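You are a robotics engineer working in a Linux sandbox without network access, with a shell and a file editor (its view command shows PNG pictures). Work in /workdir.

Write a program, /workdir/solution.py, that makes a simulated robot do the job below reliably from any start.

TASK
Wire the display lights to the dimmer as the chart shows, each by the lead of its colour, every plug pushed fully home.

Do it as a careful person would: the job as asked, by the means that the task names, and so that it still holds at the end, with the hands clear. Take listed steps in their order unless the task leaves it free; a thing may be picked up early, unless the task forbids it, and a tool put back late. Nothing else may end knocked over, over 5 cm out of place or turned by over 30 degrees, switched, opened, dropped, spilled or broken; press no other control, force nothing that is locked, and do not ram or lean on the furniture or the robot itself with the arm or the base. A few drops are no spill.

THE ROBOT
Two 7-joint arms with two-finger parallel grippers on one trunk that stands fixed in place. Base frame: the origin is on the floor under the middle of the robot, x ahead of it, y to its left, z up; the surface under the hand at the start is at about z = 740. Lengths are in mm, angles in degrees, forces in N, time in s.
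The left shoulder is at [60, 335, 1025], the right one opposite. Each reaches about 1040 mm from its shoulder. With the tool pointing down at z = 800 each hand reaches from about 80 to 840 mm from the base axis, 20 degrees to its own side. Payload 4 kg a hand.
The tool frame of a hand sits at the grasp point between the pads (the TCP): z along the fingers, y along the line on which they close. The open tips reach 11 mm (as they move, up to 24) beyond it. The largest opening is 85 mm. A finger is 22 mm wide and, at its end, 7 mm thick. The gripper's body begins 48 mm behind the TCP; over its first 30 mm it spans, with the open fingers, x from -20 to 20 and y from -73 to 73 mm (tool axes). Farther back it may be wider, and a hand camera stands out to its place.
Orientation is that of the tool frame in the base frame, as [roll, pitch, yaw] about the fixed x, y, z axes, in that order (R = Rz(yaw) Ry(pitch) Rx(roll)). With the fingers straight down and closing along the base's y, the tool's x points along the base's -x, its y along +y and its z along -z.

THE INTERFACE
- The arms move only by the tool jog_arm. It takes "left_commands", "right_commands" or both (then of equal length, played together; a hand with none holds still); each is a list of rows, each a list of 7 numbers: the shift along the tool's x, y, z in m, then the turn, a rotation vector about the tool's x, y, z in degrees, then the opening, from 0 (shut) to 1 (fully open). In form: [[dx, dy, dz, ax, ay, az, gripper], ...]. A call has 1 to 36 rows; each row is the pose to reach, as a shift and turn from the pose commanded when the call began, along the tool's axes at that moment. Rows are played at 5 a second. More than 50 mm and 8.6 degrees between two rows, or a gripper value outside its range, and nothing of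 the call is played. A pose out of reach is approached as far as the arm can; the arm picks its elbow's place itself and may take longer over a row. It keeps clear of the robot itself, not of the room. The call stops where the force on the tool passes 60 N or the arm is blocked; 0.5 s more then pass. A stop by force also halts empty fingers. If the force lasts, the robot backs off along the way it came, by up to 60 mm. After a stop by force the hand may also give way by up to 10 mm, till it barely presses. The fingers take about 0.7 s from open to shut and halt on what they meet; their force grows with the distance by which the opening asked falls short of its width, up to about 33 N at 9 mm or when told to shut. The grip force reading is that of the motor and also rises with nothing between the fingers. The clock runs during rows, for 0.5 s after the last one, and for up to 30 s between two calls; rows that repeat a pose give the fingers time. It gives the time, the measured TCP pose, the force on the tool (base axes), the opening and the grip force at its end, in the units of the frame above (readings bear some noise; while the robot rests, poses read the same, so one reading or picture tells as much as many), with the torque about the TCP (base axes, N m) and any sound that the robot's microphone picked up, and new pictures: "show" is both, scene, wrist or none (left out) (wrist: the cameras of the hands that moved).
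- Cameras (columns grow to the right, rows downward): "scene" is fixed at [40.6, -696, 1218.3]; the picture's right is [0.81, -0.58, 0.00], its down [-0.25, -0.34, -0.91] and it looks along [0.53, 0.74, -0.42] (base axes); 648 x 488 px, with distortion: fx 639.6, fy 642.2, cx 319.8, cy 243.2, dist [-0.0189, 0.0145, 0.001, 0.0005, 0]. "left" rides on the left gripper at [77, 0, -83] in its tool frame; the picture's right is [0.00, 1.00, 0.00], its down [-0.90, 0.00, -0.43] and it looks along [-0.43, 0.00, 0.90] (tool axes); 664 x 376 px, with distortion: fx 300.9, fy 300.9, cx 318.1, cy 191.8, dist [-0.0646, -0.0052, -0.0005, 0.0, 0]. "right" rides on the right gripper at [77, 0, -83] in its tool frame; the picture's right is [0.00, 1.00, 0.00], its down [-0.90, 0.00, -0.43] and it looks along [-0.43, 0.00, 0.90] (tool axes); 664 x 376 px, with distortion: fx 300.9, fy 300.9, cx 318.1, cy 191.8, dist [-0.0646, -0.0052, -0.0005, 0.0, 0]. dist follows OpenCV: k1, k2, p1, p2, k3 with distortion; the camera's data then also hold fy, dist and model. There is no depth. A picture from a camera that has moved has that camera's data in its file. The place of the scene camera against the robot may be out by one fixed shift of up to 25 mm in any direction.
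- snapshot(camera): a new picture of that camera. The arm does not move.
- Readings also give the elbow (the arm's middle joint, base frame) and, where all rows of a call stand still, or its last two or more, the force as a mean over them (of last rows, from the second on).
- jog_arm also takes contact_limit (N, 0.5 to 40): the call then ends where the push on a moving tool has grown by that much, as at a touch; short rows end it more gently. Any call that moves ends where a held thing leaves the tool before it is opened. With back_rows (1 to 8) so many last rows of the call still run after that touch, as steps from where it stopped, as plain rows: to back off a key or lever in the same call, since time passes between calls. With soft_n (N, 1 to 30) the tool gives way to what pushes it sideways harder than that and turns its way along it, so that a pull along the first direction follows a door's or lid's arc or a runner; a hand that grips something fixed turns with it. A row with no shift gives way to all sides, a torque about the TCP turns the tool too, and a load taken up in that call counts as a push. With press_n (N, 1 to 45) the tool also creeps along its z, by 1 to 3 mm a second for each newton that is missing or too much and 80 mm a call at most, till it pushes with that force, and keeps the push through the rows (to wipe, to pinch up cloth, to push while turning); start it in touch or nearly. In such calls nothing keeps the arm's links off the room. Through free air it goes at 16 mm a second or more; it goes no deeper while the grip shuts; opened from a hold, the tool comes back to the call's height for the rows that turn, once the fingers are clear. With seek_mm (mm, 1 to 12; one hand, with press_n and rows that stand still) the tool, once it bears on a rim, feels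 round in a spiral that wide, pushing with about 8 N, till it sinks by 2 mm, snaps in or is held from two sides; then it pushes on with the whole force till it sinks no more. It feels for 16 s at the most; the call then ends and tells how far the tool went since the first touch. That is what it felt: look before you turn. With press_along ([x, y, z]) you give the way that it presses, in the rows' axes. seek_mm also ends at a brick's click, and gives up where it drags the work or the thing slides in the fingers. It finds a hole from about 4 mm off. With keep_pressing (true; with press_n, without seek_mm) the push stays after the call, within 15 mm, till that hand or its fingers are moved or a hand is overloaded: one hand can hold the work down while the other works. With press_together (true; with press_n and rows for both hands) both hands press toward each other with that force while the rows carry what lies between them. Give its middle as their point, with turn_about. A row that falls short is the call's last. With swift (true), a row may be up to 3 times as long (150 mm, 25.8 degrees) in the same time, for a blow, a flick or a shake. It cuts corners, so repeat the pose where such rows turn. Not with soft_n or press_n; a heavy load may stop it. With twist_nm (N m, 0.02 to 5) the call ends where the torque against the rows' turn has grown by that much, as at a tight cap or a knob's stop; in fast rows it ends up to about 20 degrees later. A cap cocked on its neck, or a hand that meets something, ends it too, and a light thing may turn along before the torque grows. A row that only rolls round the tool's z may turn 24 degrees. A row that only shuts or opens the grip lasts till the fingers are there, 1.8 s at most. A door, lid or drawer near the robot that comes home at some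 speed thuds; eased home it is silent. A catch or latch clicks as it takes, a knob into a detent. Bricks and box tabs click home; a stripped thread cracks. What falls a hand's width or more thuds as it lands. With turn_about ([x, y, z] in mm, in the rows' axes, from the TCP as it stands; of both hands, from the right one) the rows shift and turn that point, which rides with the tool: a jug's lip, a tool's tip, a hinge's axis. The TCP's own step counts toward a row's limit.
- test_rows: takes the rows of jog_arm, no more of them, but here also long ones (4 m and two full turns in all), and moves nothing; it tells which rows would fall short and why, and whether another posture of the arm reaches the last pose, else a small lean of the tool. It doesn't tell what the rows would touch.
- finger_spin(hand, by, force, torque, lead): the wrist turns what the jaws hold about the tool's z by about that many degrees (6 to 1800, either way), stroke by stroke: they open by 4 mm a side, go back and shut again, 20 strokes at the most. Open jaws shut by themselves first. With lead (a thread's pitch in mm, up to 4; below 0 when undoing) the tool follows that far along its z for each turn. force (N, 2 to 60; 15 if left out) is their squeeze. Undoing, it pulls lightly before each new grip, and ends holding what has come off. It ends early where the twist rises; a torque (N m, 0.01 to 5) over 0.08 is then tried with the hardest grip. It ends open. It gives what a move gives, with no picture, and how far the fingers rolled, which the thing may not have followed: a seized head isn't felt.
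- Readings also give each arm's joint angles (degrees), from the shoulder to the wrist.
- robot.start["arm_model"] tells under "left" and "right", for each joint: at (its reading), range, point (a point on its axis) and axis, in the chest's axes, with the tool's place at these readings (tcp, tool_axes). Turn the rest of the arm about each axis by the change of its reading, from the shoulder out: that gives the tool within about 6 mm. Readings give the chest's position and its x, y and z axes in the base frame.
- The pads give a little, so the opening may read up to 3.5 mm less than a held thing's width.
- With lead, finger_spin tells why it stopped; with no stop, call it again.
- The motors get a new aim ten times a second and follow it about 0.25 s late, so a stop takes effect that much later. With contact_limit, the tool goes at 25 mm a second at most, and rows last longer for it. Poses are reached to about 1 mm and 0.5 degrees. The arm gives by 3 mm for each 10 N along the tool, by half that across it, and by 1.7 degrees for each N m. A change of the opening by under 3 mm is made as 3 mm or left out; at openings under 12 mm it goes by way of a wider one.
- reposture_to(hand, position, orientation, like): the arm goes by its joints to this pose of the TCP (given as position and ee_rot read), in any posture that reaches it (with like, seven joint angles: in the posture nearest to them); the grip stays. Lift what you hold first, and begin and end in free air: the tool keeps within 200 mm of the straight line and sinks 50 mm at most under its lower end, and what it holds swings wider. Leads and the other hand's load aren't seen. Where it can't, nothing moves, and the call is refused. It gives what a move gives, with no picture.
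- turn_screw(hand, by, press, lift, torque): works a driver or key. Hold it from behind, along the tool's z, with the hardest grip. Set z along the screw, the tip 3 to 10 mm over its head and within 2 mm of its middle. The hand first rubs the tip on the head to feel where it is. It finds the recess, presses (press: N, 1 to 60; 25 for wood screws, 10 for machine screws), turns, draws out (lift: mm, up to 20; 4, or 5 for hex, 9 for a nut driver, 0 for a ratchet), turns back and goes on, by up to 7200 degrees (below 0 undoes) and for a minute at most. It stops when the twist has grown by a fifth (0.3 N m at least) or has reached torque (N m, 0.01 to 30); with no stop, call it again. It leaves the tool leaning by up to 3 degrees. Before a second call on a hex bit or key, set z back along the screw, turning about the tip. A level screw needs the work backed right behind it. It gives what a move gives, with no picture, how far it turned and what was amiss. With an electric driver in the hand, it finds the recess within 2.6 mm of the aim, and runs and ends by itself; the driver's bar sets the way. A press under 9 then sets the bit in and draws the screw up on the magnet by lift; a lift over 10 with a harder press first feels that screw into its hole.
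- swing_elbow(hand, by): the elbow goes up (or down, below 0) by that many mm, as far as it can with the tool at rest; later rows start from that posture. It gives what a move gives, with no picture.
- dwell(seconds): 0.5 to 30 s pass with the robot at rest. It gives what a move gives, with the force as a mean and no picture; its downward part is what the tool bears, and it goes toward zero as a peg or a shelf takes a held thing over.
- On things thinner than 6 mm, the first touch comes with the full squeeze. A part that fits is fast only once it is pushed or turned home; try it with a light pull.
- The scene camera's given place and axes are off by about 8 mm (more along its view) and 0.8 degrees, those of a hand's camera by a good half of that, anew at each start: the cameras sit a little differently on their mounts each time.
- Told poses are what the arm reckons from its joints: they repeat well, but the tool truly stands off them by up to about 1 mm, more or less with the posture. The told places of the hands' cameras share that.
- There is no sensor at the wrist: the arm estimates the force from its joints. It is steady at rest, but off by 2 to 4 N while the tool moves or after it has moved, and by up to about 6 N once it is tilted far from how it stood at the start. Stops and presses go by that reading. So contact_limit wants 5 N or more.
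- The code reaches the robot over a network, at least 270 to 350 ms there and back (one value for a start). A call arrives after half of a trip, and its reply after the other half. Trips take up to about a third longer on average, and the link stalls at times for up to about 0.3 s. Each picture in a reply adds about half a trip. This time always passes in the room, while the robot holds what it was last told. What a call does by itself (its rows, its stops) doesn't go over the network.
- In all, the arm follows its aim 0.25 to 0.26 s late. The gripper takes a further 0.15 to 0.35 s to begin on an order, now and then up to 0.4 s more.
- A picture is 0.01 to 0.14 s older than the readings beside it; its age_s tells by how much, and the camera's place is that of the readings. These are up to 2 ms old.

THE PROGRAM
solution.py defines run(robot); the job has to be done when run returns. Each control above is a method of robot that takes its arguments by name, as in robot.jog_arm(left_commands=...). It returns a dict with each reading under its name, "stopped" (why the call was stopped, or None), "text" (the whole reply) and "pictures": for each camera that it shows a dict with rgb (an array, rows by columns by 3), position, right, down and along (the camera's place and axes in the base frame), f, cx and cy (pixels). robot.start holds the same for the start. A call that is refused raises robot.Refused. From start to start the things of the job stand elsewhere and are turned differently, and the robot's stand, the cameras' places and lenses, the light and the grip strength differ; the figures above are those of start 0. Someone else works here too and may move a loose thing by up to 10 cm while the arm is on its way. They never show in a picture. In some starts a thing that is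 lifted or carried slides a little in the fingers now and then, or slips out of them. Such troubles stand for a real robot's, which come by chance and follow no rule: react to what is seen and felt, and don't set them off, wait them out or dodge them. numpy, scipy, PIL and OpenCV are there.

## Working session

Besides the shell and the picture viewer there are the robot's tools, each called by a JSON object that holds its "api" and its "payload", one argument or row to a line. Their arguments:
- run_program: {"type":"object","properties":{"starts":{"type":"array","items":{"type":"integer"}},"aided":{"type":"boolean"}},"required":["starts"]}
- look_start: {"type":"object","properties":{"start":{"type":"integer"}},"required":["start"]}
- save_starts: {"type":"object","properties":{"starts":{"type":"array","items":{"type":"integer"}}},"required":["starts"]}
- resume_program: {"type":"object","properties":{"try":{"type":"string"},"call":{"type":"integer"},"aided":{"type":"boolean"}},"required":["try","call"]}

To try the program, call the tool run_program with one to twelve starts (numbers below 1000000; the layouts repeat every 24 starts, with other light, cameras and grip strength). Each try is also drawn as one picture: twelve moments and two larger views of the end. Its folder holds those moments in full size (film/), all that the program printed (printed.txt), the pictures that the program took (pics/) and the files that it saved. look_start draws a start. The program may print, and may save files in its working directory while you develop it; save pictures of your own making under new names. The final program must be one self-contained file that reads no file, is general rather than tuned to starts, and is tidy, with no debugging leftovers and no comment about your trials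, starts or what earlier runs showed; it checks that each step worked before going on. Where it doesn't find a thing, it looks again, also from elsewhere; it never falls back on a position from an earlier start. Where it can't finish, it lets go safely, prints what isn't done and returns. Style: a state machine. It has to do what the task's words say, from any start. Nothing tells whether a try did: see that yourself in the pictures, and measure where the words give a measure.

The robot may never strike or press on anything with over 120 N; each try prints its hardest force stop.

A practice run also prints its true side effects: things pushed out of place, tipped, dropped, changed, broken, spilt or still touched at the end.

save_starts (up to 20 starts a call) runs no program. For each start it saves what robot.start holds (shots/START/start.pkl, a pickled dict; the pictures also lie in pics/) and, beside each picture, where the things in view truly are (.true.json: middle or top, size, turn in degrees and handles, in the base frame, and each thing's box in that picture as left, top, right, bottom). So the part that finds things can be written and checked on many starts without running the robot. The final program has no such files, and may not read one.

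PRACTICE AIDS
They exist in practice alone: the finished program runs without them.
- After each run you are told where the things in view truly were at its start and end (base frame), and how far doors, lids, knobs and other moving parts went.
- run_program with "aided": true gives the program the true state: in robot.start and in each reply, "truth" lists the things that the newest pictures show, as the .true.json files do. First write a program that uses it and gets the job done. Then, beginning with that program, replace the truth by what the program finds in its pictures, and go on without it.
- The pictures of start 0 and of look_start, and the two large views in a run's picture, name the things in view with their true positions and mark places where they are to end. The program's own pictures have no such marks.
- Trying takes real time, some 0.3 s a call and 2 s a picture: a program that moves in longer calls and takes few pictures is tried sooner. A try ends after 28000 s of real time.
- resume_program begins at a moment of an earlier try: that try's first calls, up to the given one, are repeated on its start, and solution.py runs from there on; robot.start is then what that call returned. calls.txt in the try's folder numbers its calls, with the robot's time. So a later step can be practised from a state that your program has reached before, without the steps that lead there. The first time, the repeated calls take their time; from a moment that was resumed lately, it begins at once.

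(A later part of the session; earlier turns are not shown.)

```bash
cd /workdir && cat src/60_arms.py && sed -n 1,260p src/70_job.py
```

```text
# ---------------------------------------------------------------------------
# The arms
# ---------------------------------------------------------------------------

WORKING_POSTURE = [-40.0, 22.0, -70.0, 88.0, -160.0, -85.0, -25.0]


class Arms:
    """Moves the hands by poses in the base frame and keeps the newest readings."""

    def __init__(self, robot):
        self.robot, self.reply = robot, robot.start
        self.openings = {hand: FULL_OPENING for hand in HANDS}
        self.mounts = {hand: level_pose(np.zeros(3), 0.0) for hand in HANDS}
        self.views, self.heard = {}, set()

    def pose(self, hand):
        axes = Rotation.from_euler("xyz", self.reply[hand + "_ee_rot"], degrees=True).as_matrix()
        return Pose(np.array(self.reply[hand + "_position"], float), axes)

    def width(self, hand):
        return float(self.reply[hand + "_gripper_width"])

    def joints(self, hand):
        return np.array(self.reply[hand + "_joint angles"], float)

    def is_at(self, hand, pose, distance=3.0, angle=3.0):
        step = self.pose(hand).step_to(pose)
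        return np.linalg.norm(step[:3]) < distance and np.linalg.norm(step[3:]) < angle

    def call(self, control, **orders):
        """Calls one of the robot's controls; tells whether it ran to its end."""
        try:
            self.reply = reply = getattr(self.robot, control)(**orders)
        except self.robot.Refused:
            return False
        self.heard |= {sound for sound in ("snap", "pop") if sound in str(reply.get("heard"))}
        for hand, picture in (reply.get("pictures") or {}).items():
            if hand in HANDS:
                self.views[hand] = View(picture, hand, self.pose(hand), self.width(hand), self.mounts)
        return not reply.get("stopped")

    def rows(self, hand, poses):
        steps = [self.pose(hand).step_to(pose) for pose in poses]
        opening = self.openings[hand] / FULL_OPENING
        return [[*map(float, step[:3] / 1000), *map(float, step[3:]), opening] for step in steps]

    def path(self, hand, waypoints, stride):
        """Poses from the present one through the waypoints, close enough together for rows."""
        poses, here = [], self.pose(hand)
        for waypoint in waypoints:
            swing = facing(hand, waypoint) - facing(hand, here)
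            rest = Rotation.from_matrix(here.R.T @ turn("z", -swing) @ waypoint.R).as_rotvec()
            angle = abs(swing) + np.degrees(np.linalg.norm(rest))
            count = int(max(np.linalg.norm(waypoint.p - here.p) / stride, angle / 7.8)) + 1
            poses += [Pose(here.p + (waypoint.p - here.p) * share,
                           turn("z", swing * share) @ here.R @ Rotation.from_rotvec(rest * share).as_matrix())
                      for share in np.arange(1, count + 1) / count]
            here = waypoint
        return poses

    def move(self, stride=45.0, look=False, limit=None, **waypoints):
        """Takes one or both hands through their waypoints; tells whether nothing stopped them."""
        paths = {hand: self.path(hand, poses, stride) for hand, poses in waypoints.items()}
        length = max(map(len, paths.values())) + 1
        paths = {hand: poses + poses[-1:] * (length - len(poses)) for hand, poses in paths.items()}
        for first in range(0, length, 22):
            orders = {hand + "_commands": self.rows(hand, poses[first:first + 22]) for hand, poses in paths.items()}
            if limit:
                orders["contact_limit"] = limit
            if look and first + 22 >= length:
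                orders["show"] = "wrist"
            if not self.call("jog_arm", **orders):
                return False
        return True

    def go(self, hand, *waypoints, **options):
        return self.move(**{hand: waypoints}, **options)

    def feel(self, hand, goal, force, stride):
        """Goes toward a pose until the tool meets something with this force, and leaves no push on it."""
        if self.go(hand, goal, stride=stride, limit=force):
            here = self.pose(hand)
            if np.linalg.norm(here.p - goal.p) > 3.0:
                self.go(hand, here.shifted(here.p - goal.p))

    def tow(self, hand, *waypoints, force):
        """Carries a lead along; where it is caught, the hand goes back a little to leave it slack."""
        start = self.pose(hand)
        if self.go(hand, *waypoints, limit=force):
            return True
        back = start.p - self.pose(hand).p
        self.go(hand, self.pose(hand).shifted(back * 20.0 / max(np.linalg.norm(back), 20.0)), stride=10.0)
        return False

    def stay(self, hand, **options):
        """Rows that stand still, for the fingers to move or for a press."""
        rows = [[0.0] * 6 + [self.openings[hand] / FULL_OPENING]] * 4
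        return self.call("jog_arm", **{hand + "_commands": rows}, **options)

    def set_opening(self, hand, opening):
        self.openings[hand] = opening
        self.stay(hand)

    def in_working_posture(self, hand):
        joints = self.joints(hand)
        return joints[1] > 0 and joints[2] < 30 and joints[4] < 0 and joints[5] < 0

    def take_working_posture(self, hand, pose):
        """Goes to this pose with the elbow out and the wrist turned over, so that the tool can turn both ways."""
        angles = Rotation.from_matrix(pose.R).as_euler("xyz", degrees=True)
        self.call("reposture_to", hand=hand, position=pose.p.tolist(), orientation=angles.tolist(), like=WORKING_POSTURE)


# ---------------------------------------------------------------------------
# The job, as a state machine: each state is a method that returns the next.
# ---------------------------------------------------------------------------

TRAVEL_HEIGHT = TABLE + 225.0       # of an empty hand's TCP: above all that stands in the row
HOVER = 70.0                        # of the last look before a grasp, above it
SEATED = 14.0                       # from the row's front to the middle of a plug that is home
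RUN_UP = 17.0                       # a push begins this far from home
TOUCH, SNAG = 8.0, 14.0             # forces at which the fingers have met something, and a carried lead is caught
EMPTY = 0.6                         # shut fingers that read less than this hold nothing
PUSHES = (28.0, 40.0)
HAULS = ((SNAG, ((0, 25), (0, 50), (0, 72), (60, 45), (62, 10))),     # force, and angles sideways and upward
         (22.0, ((25, 20), (50, 25), (62, 35), (62, 10))))
MOST_ROUNDS = 45


@dataclass(eq=False)
class Move:
    """What is to be done with one plug: put into its socket, or laid where it can be taken better."""
    grasp: Grasp
    socket: Socket
    direct: bool
    in_socket: bool = False         # it only needs another push
    held: Pose = None               # the plug, in the tool's axes
    width: float = 0.0              # of what the fingers shut on

    @property
    def hand(self):
        return self.grasp.hand

    @property
    def on_edge(self):
        """Whether a flat plug was taken as it stood on its narrow side."""
        return self.grasp.piece.width > PLUG_HEIGHT and abs(self.width - PLUG_HEIGHT) < 1.3

    def tool_for(self, plug_pose):
        return plug_pose @ self.held.inverse()


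class Job:
    def __init__(self, robot):
        self.arms = Arms(robot)
        self.row, self.depth, self.row_views, self.sockets, self.wiring = None, 0.0, [], [], {}
        self.sights, self.pieces, self.move, self.doubtful = [], [], None, {}
        self.tries, self.failed_grasps, self.used_places = Counter(), [], []

    def note(self, *words):
        getattr(self.arms.robot, "note", lambda *a: None)(*words)

    def run(self):
        state = self.take_posture
        while state:
            self.tries[state.__name__] += 1
            self.note("STATE", state.__name__)
            state = state()

    # ----- getting to know the room -----

    def take_posture(self):
        places = [(420, 300, 1080, 0), (450, 335, 1120, -20), (400, 250, 1060, -30), (380, 380, 1100, 20)]
        x, y, z, yaw = places[(self.tries["take_posture"] - 1) % len(places)]
        poses = {hand: Pose(np.array([x, SIDE[hand] * y, z], float), tool_axes(SIDE[hand] * yaw)) for hand in HANDS}
        self.arms.move(**{hand: [pose] for hand, pose in poses.items()})
        for hand in HANDS:
            if not self.arms.in_working_posture(hand):
                self.arms.take_working_posture(hand, poses[hand])
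        if all(map(self.arms.in_working_posture, HANDS)):
            return self.locate_row
        return self.take_posture if self.tries["take_posture"] < 8 else self.finish

    def locate_row(self):
        x, y, lean = [(360, 190, 12), (300, 250, 10), (440, 160, 15)][self.tries["locate_row"] - 1]
        self.arms.move(look=True, **{hand: [camera_over([x, SIDE[hand] * y, 1150], 0, lean)] for hand in HANDS})
        self.row = find_row(self.arms.views.values())
        if self.row:
            return self.measure_sockets
        return self.locate_row if self.tries["locate_row"] < 3 else self.finish

    def measure_sockets(self):
        again = self.tries["measure_sockets"] - 1
        distance, drop = 215 + 25 * again, 42 - 3 * again
        for hand in HANDS:
            side = SIDE[hand]
            self.park(OTHER[hand])
            for along, yaw, lean in ((400, 0, 22), (280, 0, 22), (150, 0, 22), (130, -32, 18), (60, 32, 18), (10, 0, 10)):
                aim = self.row.apply([0.0, side * (along + 45 * again), SOCKET_HEIGHT])
                yaw = self.row.yaw + side * yaw
                sight = turn("z", yaw) @ turn("y", drop + (22 - lean) * 0.8)[:, 0]
                self.row_views.append(self.look(hand, aim - distance * sight, yaw, lean))
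        self.row, self.sockets = measure_row(self.row, self.row_views, self.arms.mounts)
        self.note("row", self.row.p.round(1), round(self.row.yaw, 2), [(s.kind[0], round(float(s.along), 1), len(s.sightings)) for s in self.sockets])
        if len(self.sockets) == 8:
            return self.read_chart
        return self.measure_sockets if again < 2 else self.finish

    def read_chart(self):
        views = [("right", -80, -30, 450, 28), ("left", -80, 30, 450, 28), ("right", -40, -110, 400, 35),
                 ("left", -40, 110, 400, 35), ("right", -130, 0, 400, 38), ("left", -130, 0, 500, 22)]
        hand, ahead, aside, height, lean = views[self.tries["read_chart"] - 1]
        self.park(OTHER[hand])
        view = self.look(hand, self.row.apply([ahead, self.middle + aside, height]), self.row.yaw, lean)
        wiring, match = read_wiring(view, self.row, self.sockets)
        self.note("chart", round(match, 2), {c: [round(s.along - self.middle) for s in ss] for c, ss in wiring.items()})
        if match > 0.8 - 0.03 * (self.tries["read_chart"] - 1):
            self.wiring = wiring
            return self.survey
        return self.read_chart if self.tries["read_chart"] < len(views) else self.finish

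    # ----- one plug after the other -----

    def survey(self):
        """Looks over the whole table with both hands, and from another place after each setback."""
        if self.tries["survey"] > MOST_ROUNDS:
            return self.finish
        if all(socket.filled for socket in self.sockets) or "pop" in self.arms.heard:
            return self.inspect
        back, apart = [(195, 170), (140, 200), (240, 165), (180, 280)][self.tries["setback"] % 4]
        self.arms.openings.update(left=FULL_OPENING, right=FULL_OPENING)
        self.arms.move(look=True, **{hand: [within_reach(hand, camera_over(
            self.row.apply([-back, self.middle + SIDE[hand] * apart, 370.0]), self.row.yaw, -9))] for hand in HANDS})
        self.depth = max(self.depth, table_depth(self.arms.views.values(), self.row))
        self.sights = [self.sight(hand) for hand in HANDS]
        self.pieces = [piece for colour in self.wiring for piece in self.pieces_of(colour)]
        self.note("plugs", " ".join("%s %d,%d,%d %.2f" % (p.colour[:3], *p.pose.p[:2], p.pose.yaw, p.score) for p in self.pieces if p.is_plug))
        return self.choose

    def choose(self):
        self.move = self.best_move(self.pieces)
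        if self.move is None:
            self.tries["setback"] += 1
            return self.inspect
        self.tries["approach"] = 0
        return self.approach

    def approach(self):
        """Hovers over the piece and looks again: it may lie otherwise than it seemed, or have been moved."""
        arms, hand, piece = self.arms, self.move.hand, self.move.grasp.piece
        grasp = self.move.grasp
        self.note("move", hand, piece.colour, piece.pose.p[:2].round(), round(piece.pose.yaw), "arc", piece.arc, "shift", grasp.shift, "lean", grasp.lean, "about", grasp.about, "pin", grasp.pinched, "trod", grasp.trodden, "direct", self.move.direct, round(self.move.socket.along - self.middle))
        if not self.hover():
            return self.give_up_grasp
        sight = self.sight(hand)
        if piece.is_plug:
            seen = [plug for plug in sight.plugs(piece.colour, piece.width)
                    if np.linalg.norm(plug.pose.p - piece.pose.p) < 30][:1]
            seen += [part for plug in seen for part in follow_cord([sight], plug, 100.0)[::2]]
        else:
            seen = sight.cord_near(piece)
        self.note("seen", len(seen), [(p.pose.p.round(1).tolist(), round(p.pose.yaw, 1), round(p.score, 2)) for p in seen[:1]])
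        move = self.best_move(seen, planned=self.move)
        if move is None:
            return self.give_up_grasp
        self.move = move
        leeway = (12.0 if move.direct else 24.0) * self.tries["approach"] ** 0.5
        if move.hand == hand and arms.is_at(hand, move.grasp.tool.shifted(UP * HOVER), leeway, leeway):
            return self.grip
        return self.approach if self.tries["approach"] < 3 else self.give_up_grasp

    def grip(self):
        arms, move = self.arms, self.move
        hand, grasp, tool = move.hand, move.grasp, move.grasp.tool
        arms.openings[hand] = grasp.opening
        arms.go(hand, tool.shifted(UP * 22))
        arms.feel(hand, tool, TOUCH, stride=4.5)
        self.note("grip", "arc", grasp.piece.arc, "shift", grasp.shift, "lean", grasp.lean, "pin", grasp.pinched, "trod", grasp.trodden, "direct", self.move.direct, "short", round(arms.pose(hand).p[2] - tool.p[2], 1))
        if not arms.is_at(hand, tool, 4.5, 4.0):
            return self.give_up_grasp
        move.held = tool.at_height(arms.pose(hand).p[2]).inverse() @ grasp.plug_pose
        arms.set_opening(hand, 0.0)
        move.width = arms.width(hand)
        self.note("gripped", move.width)
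        fits = abs(move.width - grasp.piece.width) < 1.3 if grasp.piece.is_plug else EMPTY < move.width < 6.0
        if move.in_socket:
            move.socket.filled = move.width > CORD_WIDTH + 3
        if not (fits or move.on_edge):
            return self.give_up_grasp
        move.direct = move.direct and fits
        return self.push if move.in_socket else self.haul if grasp.piece.hangs else self.lift

    def give_up_grasp(self):
        self.note("give up", self.arms.reply["stopped"])
        self.failed_grasps.append(self.move.grasp)
        self.tries["setback"] += 1
        self.let_go()
        self.retreat(OTHER[self.move.hand])
        return self.survey

    def haul(self):
        """Draws a hanging plug onto the table: its cord is raised over the lead's other plug and laid down to one side."""
        arms, hand, grasp = self.arms, self.move.hand, self.move.grasp
        start, seat = arms.pose(hand), self.seated(self.wiring[grasp.piece.colour])[0]
        radius = 0.85 * np.linalg.norm(grasp.point - seat.p)
        self.note("haul", round(radius))
        force, route = HAULS[(self.tries["haul"] - 1) % len(HAULS)]
        way = [seat.apply(radius * turn("z", 180.0 - SIDE[hand] * swing) @ turn("y", -rise)[:, 0]) for swing, rise in route]
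        self.failed_grasps.append(grasp)
        arms.tow(hand, *[within_reach(hand, start.shifted(point - grasp.point)) for point in way], force=force)
        arms.feel(hand, self.off_the_row(arms.pose(hand)).at_height(start.p[2] + 5.0), TOUCH, stride=5.0)
        return self.release

    def lift(self):
        """Draws the plug out from under whatever lies on its front, and raises it clear of the other leads."""
        arms, move = self.arms, self.move
        grasp, start = move.grasp, arms.pose(move.hand)
        draw = 15.0 if move.direct else 35.0 if grasp.shift <= 0 else 0.0
        drawn = start.shifted(UP * 5 - grasp.piece.pose.R[:, 0] * draw)
        if not gripper_is_clear(drawn, grasp.opening, self.row, self.seated(self.sockets)):
            drawn = start.shifted(UP * 5)
        lifted = self.off_the_row(drawn.shifted(UP * ((CARRY_HEIGHT if move.direct else 38.0) - 11.0)))
        if arms.tow(move.hand, drawn, lifted, force=SNAG) and self.is_holding() and move.direct:
            return self.carry
        return self.lay_down

    def carry(self):
        if self.arms.tow(self.move.hand, self.before_socket(), force=SNAG) and self.is_holding():
            self.tries["search"] = 0
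            return self.align
        return self.lay_down

    def align(self):
        """Brings the plug down in front of its socket."""
        arms, hand = self.arms, self.move.hand
        if arms.go(hand, self.tool_at(45.0).shifted(UP * 12), self.tool_at(RUN_UP + 1), stride=20.0):
            arms.go(hand, self.tool_at(RUN_UP))
        return self.push if self.is_holding() and arms.is_at(hand, self.tool_at(RUN_UP)) else self.withdraw

    def push(self):
        """Pushes the plug in until it snaps home; harder if it has entered but not snapped."""
        arms, hand = self.arms, self.move.hand
        arms.heard.discard("snap")
        for force in PUSHES:
            arms.feel(hand, self.tool_at(-force), force, stride=(self.gap() + force) / 20)
            self.note("pushed", force, "gap", round(self.gap(), 1), "off", self.row.R.T.dot(arms.pose(hand).p - self.tool_at(0).p).round(1), sorted(arms.heard), arms.reply["stopped"] and arms.reply["stopped"][:30], arms.reply[hand + "_force"])
            if self.has_snapped() or self.gap() > 7.0 or not self.is_holding():
                break
        if self.has_snapped() or self.move.in_socket:
            self.move.socket.filled = True
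            return self.release
        return self.search if self.is_holding() and not self.tries["search"] else self.withdraw

    def search(self):
        """Feels round for the socket's mouth with the plug's tip."""
        arms, hand = self.arms, self.move.hand
        arms.go(hand, self.tool_at(RUN_UP), stride=5.0)
        arms.feel(hand, self.tool_at(-5.0), 6.0, stride=2.0)
        arms.stay(hand, press_n=PUSHES[-1], press_along=(self.row.R[:, 0] @ arms.pose(hand).R).tolist(), seek_mm=5.0)
        self.note("sought", "gap", round(self.gap(), 1), "off", self.row.R.T.dot(arms.pose(hand).p - self.tool_at(0).p).round(1), sorted(arms.heard), arms.reply["stopped"], arms.reply[hand + "_force"])
        self.move.socket.filled = self.has_snapped()
        return self.release if self.move.socket.filled else self.withdraw

    def withdraw(self):
        arms, hand = self.arms, self.move.hand
        self.tries[hand, self.move.socket] += 1
        arms.go(hand, arms.pose(hand).shifted(-self.row.R[:, 0] * 30), stride=5.0)
        if self.is_holding():
            arms.tow(hand, self.before_socket(), force=SNAG)
        return self.lay_down

    def lay_down(self):
        """Lays the plug on a clear part of the table, from where it will be taken anew."""
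```

```bash
cd /workdir && sed -n 261,500p src/70_job.py; cat dev/recorder.py dev/main.py dev/ex10.py; cat tools/lib.py tools/brief.py tools/mk.sh tools/sub.py
```

```text
        arms, move = self.arms, self.move
        hand = move.hand
        if arms.width(hand) < EMPTY:
            self.note("lost", arms.width(hand), arms.reply["stopped"])
            return self.release
        self.note("lay", arms.width(hand), arms.reply["stopped"])
        place = self.resting_place()
        self.note("place", place.p.round(), round(place.yaw))
        self.failed_grasps.append(move.grasp)
        self.used_places.append(place)
        tool = move.tool_for(place)
        if not arms.tow(hand, tool.at_height(arms.pose(hand).p[2]), force=SNAG):
            tool = arms.pose(hand).at_height(tool.p[2])
        if move.on_edge and self.is_holding():
            tool = self.rolled_over(tool)
            arms.go(hand, tool.shifted(UP * 25))
        arms.feel(hand, tool.shifted(UP * 0.5), TOUCH, stride=5.0)
        return self.release

    def release(self):
        arms, move = self.arms, self.move
        lost_at_socket = not self.is_holding() and self.gap() < 50.0
        if move.socket.filled:
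            arms.set_opening(move.hand, move.grasp.opening)
            self.retreat(move.hand)
        else:
            self.let_go()
        return self.inspect if lost_at_socket else self.survey

    # ----- the end -----

    def inspect(self):
        """Looks at all sockets from above, for plugs that stand out, are missing, or are there unknown to it."""
        self.doubtful = {}
        self.arms.heard.discard("pop")
        for hand, sockets in zip(HANDS, (self.sockets[:4], self.sockets[:3:-1])):
            self.park(OTHER[hand])
            self.arms.openings[hand] = FULL_OPENING
            for socket in sockets:
                view = self.look(hand, self.row.apply([-115.0, socket.along, 270.0]), self.row.yaw, 5.0)
                colour, width, seat = self.colour_of(socket), PLUG_WIDTH[socket.kind], self.seat(socket)
                out = standing_out(view, colour, width, seat)
                self.note("inspect", colour, socket.filled, out and round(out, 1))
                if (out is None or out > 2.5) if socket.filled else out is not None:
                    pose = seat.nudged([-np.clip(out or 0.0, 0.0, 9.0), 0, 0, 0, 0, 0])
                    self.doubtful[socket] = Piece(colour, width, pose, 1.0, Sight(view, self.row, self.depth, []))
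            self.retreat(hand)
        if any(self.tries[socket] < 2 for socket in self.doubtful):
            return self.reseat
        return self.finish if all(socket.filled for socket in self.sockets) else self.survey

    def reseat(self):
        """Takes hold of a doubtful plug in its socket, to push it once more or to feel that it isn't there."""
        socket = min(self.doubtful, key=self.tries.__getitem__)
        self.tries[socket] += 1
        grasps = [Grasp(hand, self.doubtful[socket], GRIP_SHIFT, lean) for lean in (0.0, 10.0, 20.0) for hand in HANDS]
        grasp = max(grasps, key=lambda grasp: (grasp.is_in_reach, -grasp.lean, SIDE[grasp.hand] * grasp.point[1]))
        self.move = Move(grasp, socket, direct=True, in_socket=True)
        return self.grip if self.hover() else self.give_up_grasp

    def finish(self):
        for hand in HANDS:
            self.park(hand)
        if not self.wiring:
            print("Not done: no lead is plugged in, as the sockets and the chart could not be made out.")
        for colour, sockets in self.wiring.items():
            for socket, name in zip(sockets, ("the dimmer", "its light")):
                if not socket.filled:
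                    print(f"Not done: the {colour} lead is not plugged into {name}.")
                elif socket in self.doubtful:
                    print(f"Not sure: the {colour} lead was pushed into {name}, but does not look fully home.")

    # ----- sockets -----

    @property
    def middle(self):
        return np.mean([socket.along for socket in self.sockets])

    def colour_of(self, socket):
        return next(colour for colour, sockets in self.wiring.items() if socket in sockets)

    def seat(self, socket):
        """The pose of a plug that is home in this socket."""
        return self.row @ level_pose([-SEATED, socket.along, SOCKET_HEIGHT], 0.0)

    def seated(self, sockets):
        return [self.seat(socket) for socket in sockets if socket.filled]

    # ----- the hands -----

    def look(self, hand, position, yaw, lean):
        self.arms.go(hand, within_reach(hand, camera_over(position, yaw, lean)), look=True)
        return self.arms.views[hand]

    def sight(self, hand):
        return Sight(self.arms.views[hand], self.row, self.depth, self.seated(self.sockets))

    def raised(self, hand, pose):
        return within_reach(hand, pose.at_height(max(pose.p[2], TRAVEL_HEIGHT)))

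    def retreat(self, hand):
        """Draws a hand back along its fingers and up to the height at which it travels."""
        here = self.arms.pose(hand)
        if here.p[2] < TRAVEL_HEIGHT - 5:
            drawn = here.nudged([0, 0, -30, 0, 0, 0])
            self.arms.go(hand, drawn, self.raised(hand, Pose(drawn.p, tool_axes(tool_yaw(here)))))

    def let_go(self):
        """Spreads the fingers as they rise from among the leads, so that nothing wedges between them or clings to them."""
        arms, hand, seated = self.arms, self.move.hand, self.seated(self.sockets)
        for rise in (25.0, 45.0, 55.0):
            here = arms.pose(hand)
            if here.p[2] > TABLE + 140.0:
                break
            opening = next((wide for wide in (70.0, 45.0) if gripper_is_clear(here, wide, self.row, seated)), self.move.grasp.opening)
            if opening > arms.openings[hand]:
                arms.set_opening(hand, opening)
            if not arms.go(hand, within_reach(hand, here.nudged([0, 0, -rise, 0, 0, 0])), limit=TOUCH):
                self.note("tangled", arms.reply[hand + "_force"])
                arms.go(hand, self.off_the_row(arms.pose(hand).shifted(self.row.R[:, 0] * 30)), limit=TOUCH)
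        self.retreat(hand)

    def park(self, hand):
        parking = Pose(np.array([330.0, SIDE[hand] * 440.0, 1030.0]), tool_axes(0.0))
        if not self.arms.is_at(hand, parking):
            self.retreat(hand)
            self.arms.go(hand, parking)

    def hover(self):
        """Brings the hand over the planned grasp and takes a picture; tells whether it got there."""
        arms, hand = self.arms, self.move.hand
        goal = self.move.grasp.tool.shifted(UP * HOVER)
        way = [goal]
        if not arms.is_at(hand, goal, 40.0, 25.0):
            self.park(OTHER[hand])
            way = [self.raised(hand, arms.pose(hand)), self.raised(hand, goal), goal]
        arms.openings[hand] = self.move.grasp.opening
        return arms.go(hand, *way, look=True) and arms.is_at(hand, goal, 8.0, 5.0)

    def off_the_row(self, tool):
        """This pose of the tool, drawn back from the row as far as is safe for turning."""
        return tool.shifted(-self.row.R[:, 0] * max(self.row.local(tool.p)[0] + TURNING_ROOM, 0.0))

    # ----- the held plug -----

    def is_holding(self):
        return max(self.move.width - 2.0, EMPTY) < self.arms.width(self.move.hand) < self.move.width + 2.0

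    def tool_at(self, gap):
        """The tool's pose that has the held plug in line with its socket, this far from home."""
        return self.move.tool_for(self.seat(self.move.socket).shifted(-self.row.R[:, 0] * gap))

    def before_socket(self):
        return self.off_the_row(self.tool_at(0.0).shifted(UP * (CARRY_HEIGHT - SOCKET_HEIGHT)))

    def gap(self):
        return float((self.tool_at(0.0).p - self.arms.pose(self.move.hand).p) @ self.row.R[:, 0])

    def has_snapped(self):
        return "snap" in self.arms.heard and self.gap() < 12.0

    def resting_place(self):
        """The best place that the hand can lay its plug at, if possible one that leads straight to the socket."""
        move, here = self.move, self.arms.pose(self.move.hand)
        now, seated = here @ move.held, self.seated(self.sockets)
        anchors = self.seated(self.wiring[move.grasp.piece.colour])
        fallback = None
        for place in resting_places(now, move.grasp.piece.arc, self.row, self.sockets, self.sights, anchors, self.used_places):
            tool = move.tool_for(place)
            if (-self.depth < self.row.local(tool.p)[0] < 10 - TURNING_ROOM and in_reach(move.hand, tool)
                    and abs(facing(move.hand, tool) - facing(move.hand, here)) < 140
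                    and gripper_is_clear(tool, move.grasp.opening, self.row, seated)):
                if is_handy(place, self.seat(move.socket)):
                    return place
                fallback = fallback or place
        return fallback or level_pose([*now.p[:2], TABLE + PLUG_HEIGHT / 2], now.yaw)

    def rolled_over(self, tool):
        """This pose of the tool, rolled clear of the row so far that a plug on its narrow side tips onto a broad one."""
        move, rolls = self.move, []
        for angle in (55.0, -55.0, 45.0, -45.0):
            rolled = move.tool_for((tool @ move.held).nudged([0, 0, 0, angle, 0, 0]))
            if rolled.R[:, 2] @ self.row.R[:, 0] > -0.15 and in_reach(move.hand, rolled):
                rolls.append(rolled.shifted(UP * (TABLE + 2.0 - rolled.apply(gripper_points(move.grasp.opening))[:, 2].min())))
        self.tries["roll"] += 1
        return rolls[(self.tries["roll"] - 1) % len(rolls)] if rolls else tool

    # ----- choosing -----

    def pieces_of(self, colour):
        """The loose plugs of a lead, and the pieces of its cord by which they can be fetched."""
        sockets = self.wiring[colour]
        home = self.seated(sockets)
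        if len(home) == 2:
            return []
        plugs = distinct(plug for sight in self.sights for plug in sight.plugs(colour, PLUG_WIDTH[sockets[0].kind]))
        plugs = plugs[:2 - len(home)]
        return (plugs + [piece for plug in plugs for piece in follow_cord(self.sights, plug, 180.0)[::2]]
                + [piece for seat in home for piece in far_end(self.sights, colour, seat)])

    def best_move(self, pieces, planned=None):
        """The cheapest move with any of these pieces that the gripper has room for."""
        moves = [Move(grasp, socket, grasp.inserts(self.seat(socket)))
                 for piece in pieces for grasp in grasps_of(piece) if grasp.is_in_reach
                 for socket in ([planned.socket] if planned else self.wiring[piece.colour]) if not socket.filled]
        moves.sort(key=lambda move: self.cost(move) + (self.detour(move, planned) if planned else self.delay(move)))
        seated = self.seated(self.sockets)
        return next((move for move in moves if gripper_is_clear(move.grasp.tool, move.grasp.opening, self.row, seated)), None)

    def cost(self, move):
        misses = 0.5 * min(self.tries[move.hand, move.socket], 2)
        return move.grasp.awkwardness + sum(map(move.grasp.likeness, self.failed_grasps)) + (misses if move.direct else 1.5)

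    def detour(self, move, planned):
        """The cost of changing a plan when the hand is already over the piece; it grows with each look."""
        swing = abs(wrap(tool_yaw(move.grasp.tool) - tool_yaw(planned.grasp.tool)))
        change = 0.5 * (move.hand != planned.hand) + 0.5 * (swing > 90)
        return change * self.tries["approach"] ** 2 + np.linalg.norm(move.grasp.point - planned.grasp.point) / 80

    def delay(self, move):
        """Plugs near the row go first, before other cords come to lie on them, and a lead that is begun is finished."""
        piece = move.grasp.piece
        plugs = [other for other in self.pieces if other.is_plug and other.colour == piece.colour]
        distance = max((-self.row.local(plug.pose.p)[0] for plug in ([piece] if piece.is_plug else plugs)), default=200.0)
        begun = (self.move is not None and self.move.grasp.piece.colour == piece.colour) + len(self.seated(self.wiring[piece.colour]))
        curls = piece.is_plug and len(plugs) == 2 and would_curl(piece, plugs, move.socket, self.wiring[piece.colour])
        return distance / 70 - 1.0 * begun + 1.0 * curls - 9.0 * (piece.hangs and not plugs)


def run(robot):
    Job(robot).run()



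# ---- development only: records every call and reply ----
import pickle as _pk, time as _tm
class _Recorder:
    def __init__(s, robot):
        s._r = robot; s.Refused = robot.Refused; s.log = []; s.notes=[]; s.n=0
        s.start = robot.start; s._keep('start', {}, robot.start)
    def _keep(s, name, kw, reply):
        r = dict(reply); pics = {}
        for c, p in (r.get('pictures') or {}).items():
            p = dict(p); p['png'] = cv2.imencode('.png', np.asarray(p.pop('rgb')), [cv2.IMWRITE_PNG_COMPRESSION,1])[1]; pics[c] = p
        r['pictures'] = pics; r['_call'] = (name, kw); r['_n']=s.n; s.log.append(r)
    def __getattr__(s, name):
        def call(**kw):
            s.n+=1
            try: reply = getattr(s._r, name)(**kw)
            except s.Refused as e:
                s.notes.append((len(s.log)-1,'REFUSED %s %s'%(name,e))); raise
            s._keep(name, kw, reply); return reply
        return call
    def note(s,*a): s.notes.append((len(s.log)-1,' '.join(str(v) for v in a)))
    def save(s):
        _pk.dump(s.log, open('log.pkl', 'wb'))
        open('notes.txt','w').write(''.join('%d %s\n'%n for n in s.notes))

class DevJob(Job):
    def survey(self):
        if self.arms.reply['time']>1000 and not all(s.filled for s in self.sockets): return self.finish
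        return super().survey()
def run(robot):
    robot=_Recorder(robot); job=DevJob(robot)
    try: job.run()
    finally:
        print({k:v for k,v in job.tries.items() if k in ('survey','lay_down','give_up_grasp','withdraw','inspect','reseat','roll','measure_sockets','read_chart')})
        robot.save(); _pk.dump(((job.row.p,job.row.R) if job.row else None,{h:(m.p,m.R) for h,m in job.arms.mounts.items()},[(s.kind,s.along) for s in job.sockets]),open('cal2.pkl','wb'))

class FullJob(Job):
    def survey(self):
        if self.arms.reply['time']>1100 and not all(s.filled for s in self.sockets): return self.finish
        return super().survey()
class DevJob(Job):
    dropped=None
    def survey(self):
        if self.arms.reply['time']>800: return self.finish
        if self.dropped and all(s.filled for s in self.wiring[self.dropped]):
            if self.tries['inspect']: return self.finish
            return self.inspect
        return super().survey()
    def lift(self):
        m=self.move; c=m.grasp.piece.colour; home=self.seated(self.wiring[c])
        if self.dropped or not home or not m.grasp.piece.is_plug: return super().lift()
        self.dropped=c; arms=self.arms; h=m.hand
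        here=arms.pose(h); up=self.off_the_row(here.shifted(UP*60))
        goal=within_reach(h,Pose(np.array([max(self.row.p[0]-400,250),home[0].p[1]-SIDE[h]*30,TABLE+60]),tool_axes(SIDE[h]*-160)))
        arms.go(h,up,goal,limit=14,look=True)
        self.note('tangled drop',arms.pose(h).p.round())
        arms.set_opening(h,80); arms.go(h,arms.pose(h).shifted(UP*100)); self.retreat(h)
        return self.survey
    def haul(self):
        r=super().haul(); self.arms.go(self.move.hand,self.arms.pose(self.move.hand),look=True); return r
def run(robot):
    robot=_Recorder(robot); job=(DevJob if any(np.linalg.norm(np.array(robot.start['left_position'])-p)<3 for p in ([430.7, 331.3, 1109.3],[428.9, 165.7, 1066.0])) else FullJob)(robot)
    try: job.run()
    finally:
        print({k:v for k,v in job.tries.items() if k in ('survey','haul','lay_down','give_up_grasp','withdraw','inspect','reseat','roll')})
        robot.save(); _pk.dump(((job.row.p,job.row.R) if job.row else None,{h:(m.p,m.R) for h,m in job.arms.mounts.items()},[(s.kind,s.along) for s in job.sockets]),open('cal2.pkl','wb'))
import glob, pickle, json, sys, os
sys.path.insert(0,'/workdir/tools')
from tile import tile
exec(''.join(open(f).read() for f in sorted(glob.glob('/workdir/src/*.py'))))
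np.set_printoptions(suppress=True,precision=2,linewidth=200)
def ident(): return {h:level_pose(np.zeros(3),0) for h in HANDS}
def load(run):
    run=glob.glob(f'/workdir/runs/{run}*')[0] if not os.path.exists(run) else run
    return pickle.load(open(run+'/log.pkl','rb'))
def pic(r,c):
    p=dict(r['pictures'][c])
    if 'rgb' not in p: p['rgb']=cv2.imdecode(p['png'],1)
    return p
def toolpose(r,h): return Pose(np.array(r[h+'_position'],float),Rotation.from_euler('xyz',r[h+'_ee_rot'],degrees=True).as_matrix())
def view(r,h,mounts=None): return View(pic(r,h),h,toolpose(r,h),r[h+'_gripper_width'],mounts or ident())
def shot(s): return pickle.load(open(f'/workdir/shots/{s}/start.pkl','rb'))
def bgr(v): return v.rgb[...,::-1].copy()
def rundir(run): return glob.glob(f'/workdir/runs/{run}')[0] if glob.glob(f'/workdir/runs/{run}') else glob.glob(f'/workdir/runs/{run}*')[0]
def load(run): return pickle.load(open(rundir(run)+'/log.pkl','rb'))
def cal(run):
    r,m,S=pickle.load(open(rundir(run)+'/cal2.pkl','rb'))
    return Pose(*r),{h:Pose(*v) for h,v in m.items()},[Socket(a,[],[k]) for k,a in S]
def notes(run): return [(int(l.split()[0]),l.split(' ',1)[1].strip()) for l in open(rundir(run)+'/notes.txt')]
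def tplugs(r): return [(t['name'].split()[0],t['centre'],t['yaw']+90,t['tilt']) for t in r.get('truth',{}).get('things',[]) if 'plug' in t['name']] if isinstance(r.get('truth'),dict) else [(t['name'].split()[0],t['centre'],t['yaw']+90,t['tilt']) for t in r.get('truth') or [] if 'plug' in t['name']]
import sys,re,glob
for run in sys.argv[1:]:
    out=[];cur=''
    for l in open(f'/workdir/runs/{run}/notes.txt'):
        k,t=l.rstrip().split(' ',1); w=t.split()
        if w[0]=='move':
            m=re.match(r'move (\w)\w+ (\w{3})\w* \[\s*(\S+?)\.\s+(\S+?)\.\s*\] (\S+) arc (\S+) shift (\S+) lean (\S+) about (\S+) pin (\d+) trod (\d+) direct (\w)\w+ (\S+)',t).groups()
            cur+=' | ' if cur else '%s '%k
            cur+='%s %s %s,%s,%s'%m[:5]+(' arc%d'%float(m[5]) if float(m[5]) else ' s%d'%float(m[6]))+(' L%d'%float(m[7]) if float(m[7]) else '')+(' A' if float(m[8]) else '')+(' D' if m[11]=='T' else ' i')+m[12]
        elif w[0]=='seen' and w[1]=='0': cur+=' UNSEEN'
        elif w[0]=='grip':
            d=dict(zip(w[1::2],w[2::2])); cur+=' >'+('arc%d'%float(d['arc']) if float(d['arc']) else 's%d'%float(d['shift']))+' p%s t%s %s h%s'%(d['pin'],d['trod'],d['direct'][0],d['short'])
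        elif w[0]=='gripped': cur+=' w'+w[1]
        elif w[0] in('pushed','sought'): cur+=' %s gap%s%s'%(w[0][0].upper(),w[w.index('gap')+1],' SNAP' if 'snap' in t else ' off'+t[t.index('off [')+4:t.index(']')+1].replace('  ',' '))
        elif w[0]=='give': cur+=' GIVEUP'
        elif w[0]=='lost': cur+=' LOST'
        elif w[0]=='lay': cur+=' lay'+('(snag)' if 'stopped' in t else '')
        elif w[0]=='place': cur+=t[5:].replace(' 746.','').replace('  ',' ').replace('.','')
        elif w[0]=='inspect':
            if w[2]=='False' and w[3]=='None': continue
            if w[3]=='None' or abs(float(w[3])+0.8)>1.2: cur+=' INSP %s %s %s'%tuple(w[1:])
        elif w[0] in('haul','tangled','freed'): cur+=' '+t.upper()
        elif w[0]=='STATE' and w[1] in('survey','finish') and cur:
            if not re.search(r'^[^|]* D\S+ >s-[49] p\d+ t\d+ T h\S+ w\S+ P gap\S+ SNAP$',cur): out.append(cur)
            cur=''
    print('==',run); print('\n'.join(out))
#!/bin/sh
cd /workdir && cat src/*.py dev/recorder.py ${1:-dev/main.py} > solution.py && python -m py_compile solution.py && rm -rf __pycache__
def sub(path, old, new, n=1):
    s=open(path).read(); assert s.count(old)>=1,(path,old); open(path,'w').write(s.replace(old,new) if n==0 else s.replace(old,new,n))
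```

```bash
cd /workdir && cat tools/t_surv.py tools/t_plan.py tools/t_cord.py tools/t_first.py; ls runs | tr '\n' ' '; ls shots | tr '\n' ' '
```

```text
# top-down mosaics of the surveys: t_surv.py RUN [first [last]]
from lib import *
run=sys.argv[1]; L=load(run); N=notes(run); row,m,S=cal(run)
ks=[k for k,t in N if t.startswith('plugs')]
a=int(sys.argv[2]) if len(sys.argv)>2 else 0; b=int(sys.argv[3]) if len(sys.argv)>3 else 9999
ks=[k for k in ks if a<=k<=b][:15]
mid=np.mean([s.along for s in S]); ims=[]
for k in ks:
    pts=grid(row,np.arange(40,-340,-1.6),mid+np.arange(430,-430,-1.6),4.0)
    vs=[view(L[k],h,m) for h in HANDS]
    I=[v.sample(bgr(v),pts) for v in vs]; W=[v.sample(v.unhidden(3),pts) for v in vs]
    left=(row.local(pts)[...,1]>mid)
    use=np.where(left,(W[0]>0.5)|(W[1]<0.5),(W[0]>0.5)&(W[1]<0.5))
    im=np.where(use[...,None],I[0],I[1]).copy()
    mv=[t for kk,t in N if kk==k and t.startswith('move')]
    cv2.putText(im,'%d %s'%(k,' '.join(mv[0].split()[1:3]+mv[0].split()[-2:]) if mv else ''),(4,232),0,0.5,(0,255,0),1,cv2.LINE_AA)
    ims.append(im)
cv2.imwrite('view/a.png',tile(ims,3))
from lib import *
from t_cord import seats, draw, COL
import time
C=['blue','black','red','blue','yellow','black','red','yellow']
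class R: start={}
ims=[]
for arg in sys.argv[1:]:
    run,ks=arg.split(':'); L=load(run); row,m,S=cal(run)
    for k in eval(ks+','):
        j=Job(R); j.row=row; j.sockets=S; j.arms.reply=L[k]
        j.wiring={c:tuple(sorted([s for s,cc in zip(S,C) if cc==c],key=lambda s:abs(s.along-j.middle))) for c in set(C)}
        st=seats(L[k],row,S)
        for s in S: s.filled=any(np.linalg.norm(p.p-j.seat(s).p)<3 for _,p in st)
        t=time.time(); j.depth=287
        j.sights=[Sight(view(L[k],h,m),row,j.depth,j.seated(S)) for h in HANDS]
        j.pieces=[p for c in j.wiring for p in j.pieces_of(c)]; t1=time.time()
        mv=j.best_move(j.pieces); g=mv.grasp; t2=time.time()
        j.move=mv; mv.held=g.tool.inverse()@g.plug_pose
        j.arms.pose=lambda h: j.off_the_row(g.tool.shifted(UP*32-g.piece.pose.R[:,0]*35))
        pl=j.resting_place()
        print(run,k,'%.1f %.1f %.1f'%(t1-t,t2-t1,time.time()-t2),len(j.pieces),g.hand,g.piece.colour,g.piece.pose.p.round(),round(g.piece.pose.yaw),'arc',g.piece.arc,'sh',g.shift,'lean',g.lean,g.about,'pin',g.pinched,g.trodden,mv.direct,round(mv.socket.along-j.middle),'cost %.2f'%j.cost(mv),'place',pl.p.round(),round(pl.yaw))
        v=g.piece.sight.view; im=bgr(v)
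        for part in finger_parts(g.opening)[::4]:
            q=v.project(g.tool.apply(part[1::2])); cv2.polylines(im,[cv2.convexHull(np.round(q).astype(np.int32))],True,(0,255,0),1)
        if not mv.direct: draw(im,v,Piece('red',12,pl,1,None),(255,255,255))
        ims.append(im[:300])
cv2.imwrite('view/a.png',tile(ims,2))
from lib import *
import time
W={'red':12,'black':12,'blue':16,'yellow':16}
COL={'red':(255,0,255),'blue':(255,255,0),'yellow':(0,160,0),'black':(0,255,255)}
def draw(im,v,p,col):
    if p.is_plug:
        q=v.project(p.pose.apply([[23,0,0],[14,p.width/2,6],[-13,p.width/2,6],[-13,-p.width/2,6],[14,-p.width/2,6]]))
        cv2.polylines(im,[np.round(q*16).astype(np.int32)],True,col,1,cv2.LINE_AA,4)
    else:
        cv2.circle(im,tuple(np.round(v.project(p.pose.p)*16).astype(int).tolist()),20,col,-1,cv2.LINE_AA,4)
def seats(r,row,S):
    out=[]
    for n,c,y,t in tplugs(r):
        l=row.local(c)
        if l[2]>24 and l[0]>-20: out.append((n,row@level_pose([-14,min(S,key=lambda s:abs(s.along-l[1])).along,30],0)))
    return out
if __name__=='__main__':
  ims=[]
  for arg in sys.argv[1:]:
    run,ks=arg.split(':'); L=load(run); row,m,S=cal(run)
    for k in eval(ks+','):
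        st=seats(L[k],row,S); t=time.time()
        ss=[Sight(view(L[k],h,m),row,287,[p for _,p in st]) for h in HANDS]; ps=[]; out=[]
        for c in W:
            mine=[p for n,p in st if n==c]
            found=distinct(p for s in ss for p in s.plugs(c,W[c]))[:2-len(mine)]
            ps+=found
            e=(mine+[p.pose for p in found])[:1]
            for pose in e:
                q=follow_cord(ss,Piece(c,W[c],pose,1,ss[0]),620); ps+=q; out.append((c,len(mine),q[-1].arc if q else None))
        print(run,k,round(time.time()-t,1),out)
        for s in ss:
            im=bgr(s.view)
            for p in ps: draw(im,s.view,p,COL[p.colour])
            ims.append(im[:300])
  cv2.imwrite('view/a.png',tile(ims,2))
from lib import *
ims=[]
for run in sys.argv[1:]:
    L=load(run); N=notes(run); row,m,S=cal(run); k=[k for k,t in N if t.startswith('plugs')][0]
    mid=np.mean([s.along for s in S])
    pts=grid(row,np.arange(30,-320,-2.0),mid+np.arange(500,-500,-2.0),4.0)
    vs=[view(L[k],h,m) for h in HANDS]
    I=[v.sample(bgr(v),pts) for v in vs]; left=(row.local(pts)[...,1]>mid)
    im=np.where(left[...,None],I[0],I[1]).copy()
    cv2.putText(im,run,(4,170),0,0.5,(0,255,0),1,cv2.LINE_AA); ims.append(im)
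cv2.imwrite('view/a.png',tile(ims,3))
002_start1 004_start0 005_start0 006_start0 007_start0 008_start0 009_start15 009_start18 009_start20 009_start21 009_start3 009_start8 010_start13 010_start3 011_start20 011_start3 012_start0 012_start21 012_start8 013_start0 013_start1 013_start10 013_start11 013_start2 013_start21 013_start3 013_start4 013_start5 013_start6 013_start7 013_start9 014_start3 015_start0 015_start1 015_start10 015_start3 015_start4 015_start5 015_start7 015_start9 016_start12 016_start13 016_start14 016_start15 016_start16 016_start17 016_start18 016_start19 016_start22 016_start23 016_start3 016_start9 0 1 10 11 12 13 14 15 16 17 18 19 2 20 21 22 23 3 4 5 6 7 8 9 
```

View /workdir/start0/pics/000_scene.png

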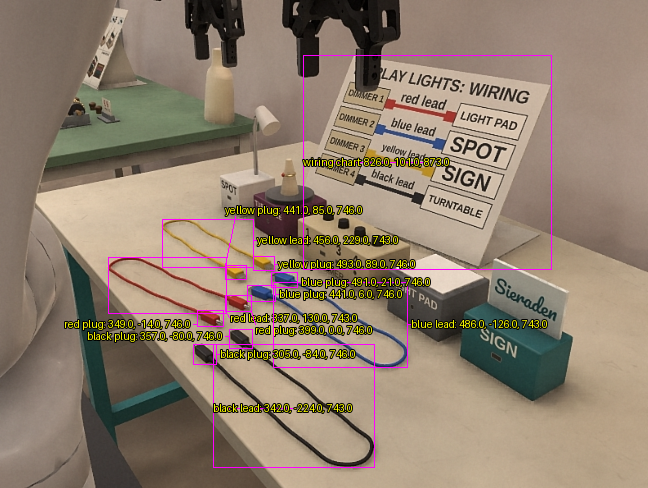

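```bash
cd /workdir && python tools/t_first.py 013_start0 013_start1 013_start2 013_start3 013_start4 013_start5 013_start6 013_start7 009_start8 013_start9 013_start10 013_start11 016_start12 016_start13 016_start14 016_start15 016_start16 016_start17 016_start18 016_start19 011_start20 013_start21 016_start22 016_start23 2>&1 | tail -3
```

```text
    r,m,S=pickle.load(open(rundir(run)+'/cal2.pkl','rb'))
                      ~~~~^^^^^^^^^^^^^^^^^^^^^^^^^^^^^^
FileNotFoundError: [Errno 2] No such file or directory: '/workdir/runs/009_start8/cal2.pkl'
```

```bash
cd /workdir && ls runs/*/cal2.pkl | cut -d/ -f2 | tr '\n' ' '; python tools/t_first.py 013_start0 013_start1 013_start2 013_start3 013_start4 013_start5 013_start6 013_start7 012_start8 013_start9 013_start10 013_start11 016_start12 016_start13 016_start14 016_start15 016_start16 016_start17 016_start18 016_start19  013_start21 016_start22 016_start23 2>&1 | tail -3
```

```text
012_start0 012_start21 012_start8 013_start0 013_start1 013_start10 013_start11 013_start2 013_start21 013_start3 013_start4 013_start5 013_start6 013_start7 013_start9 015_start0 015_start1 015_start10 015_start3 015_start4 015_start5 015_start7 015_start9 016_start12 016_start13 016_start14 016_start15 016_start16 016_start17 016_start18 016_start19 016_start22 016_start23 016_start3 016_start9 
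```

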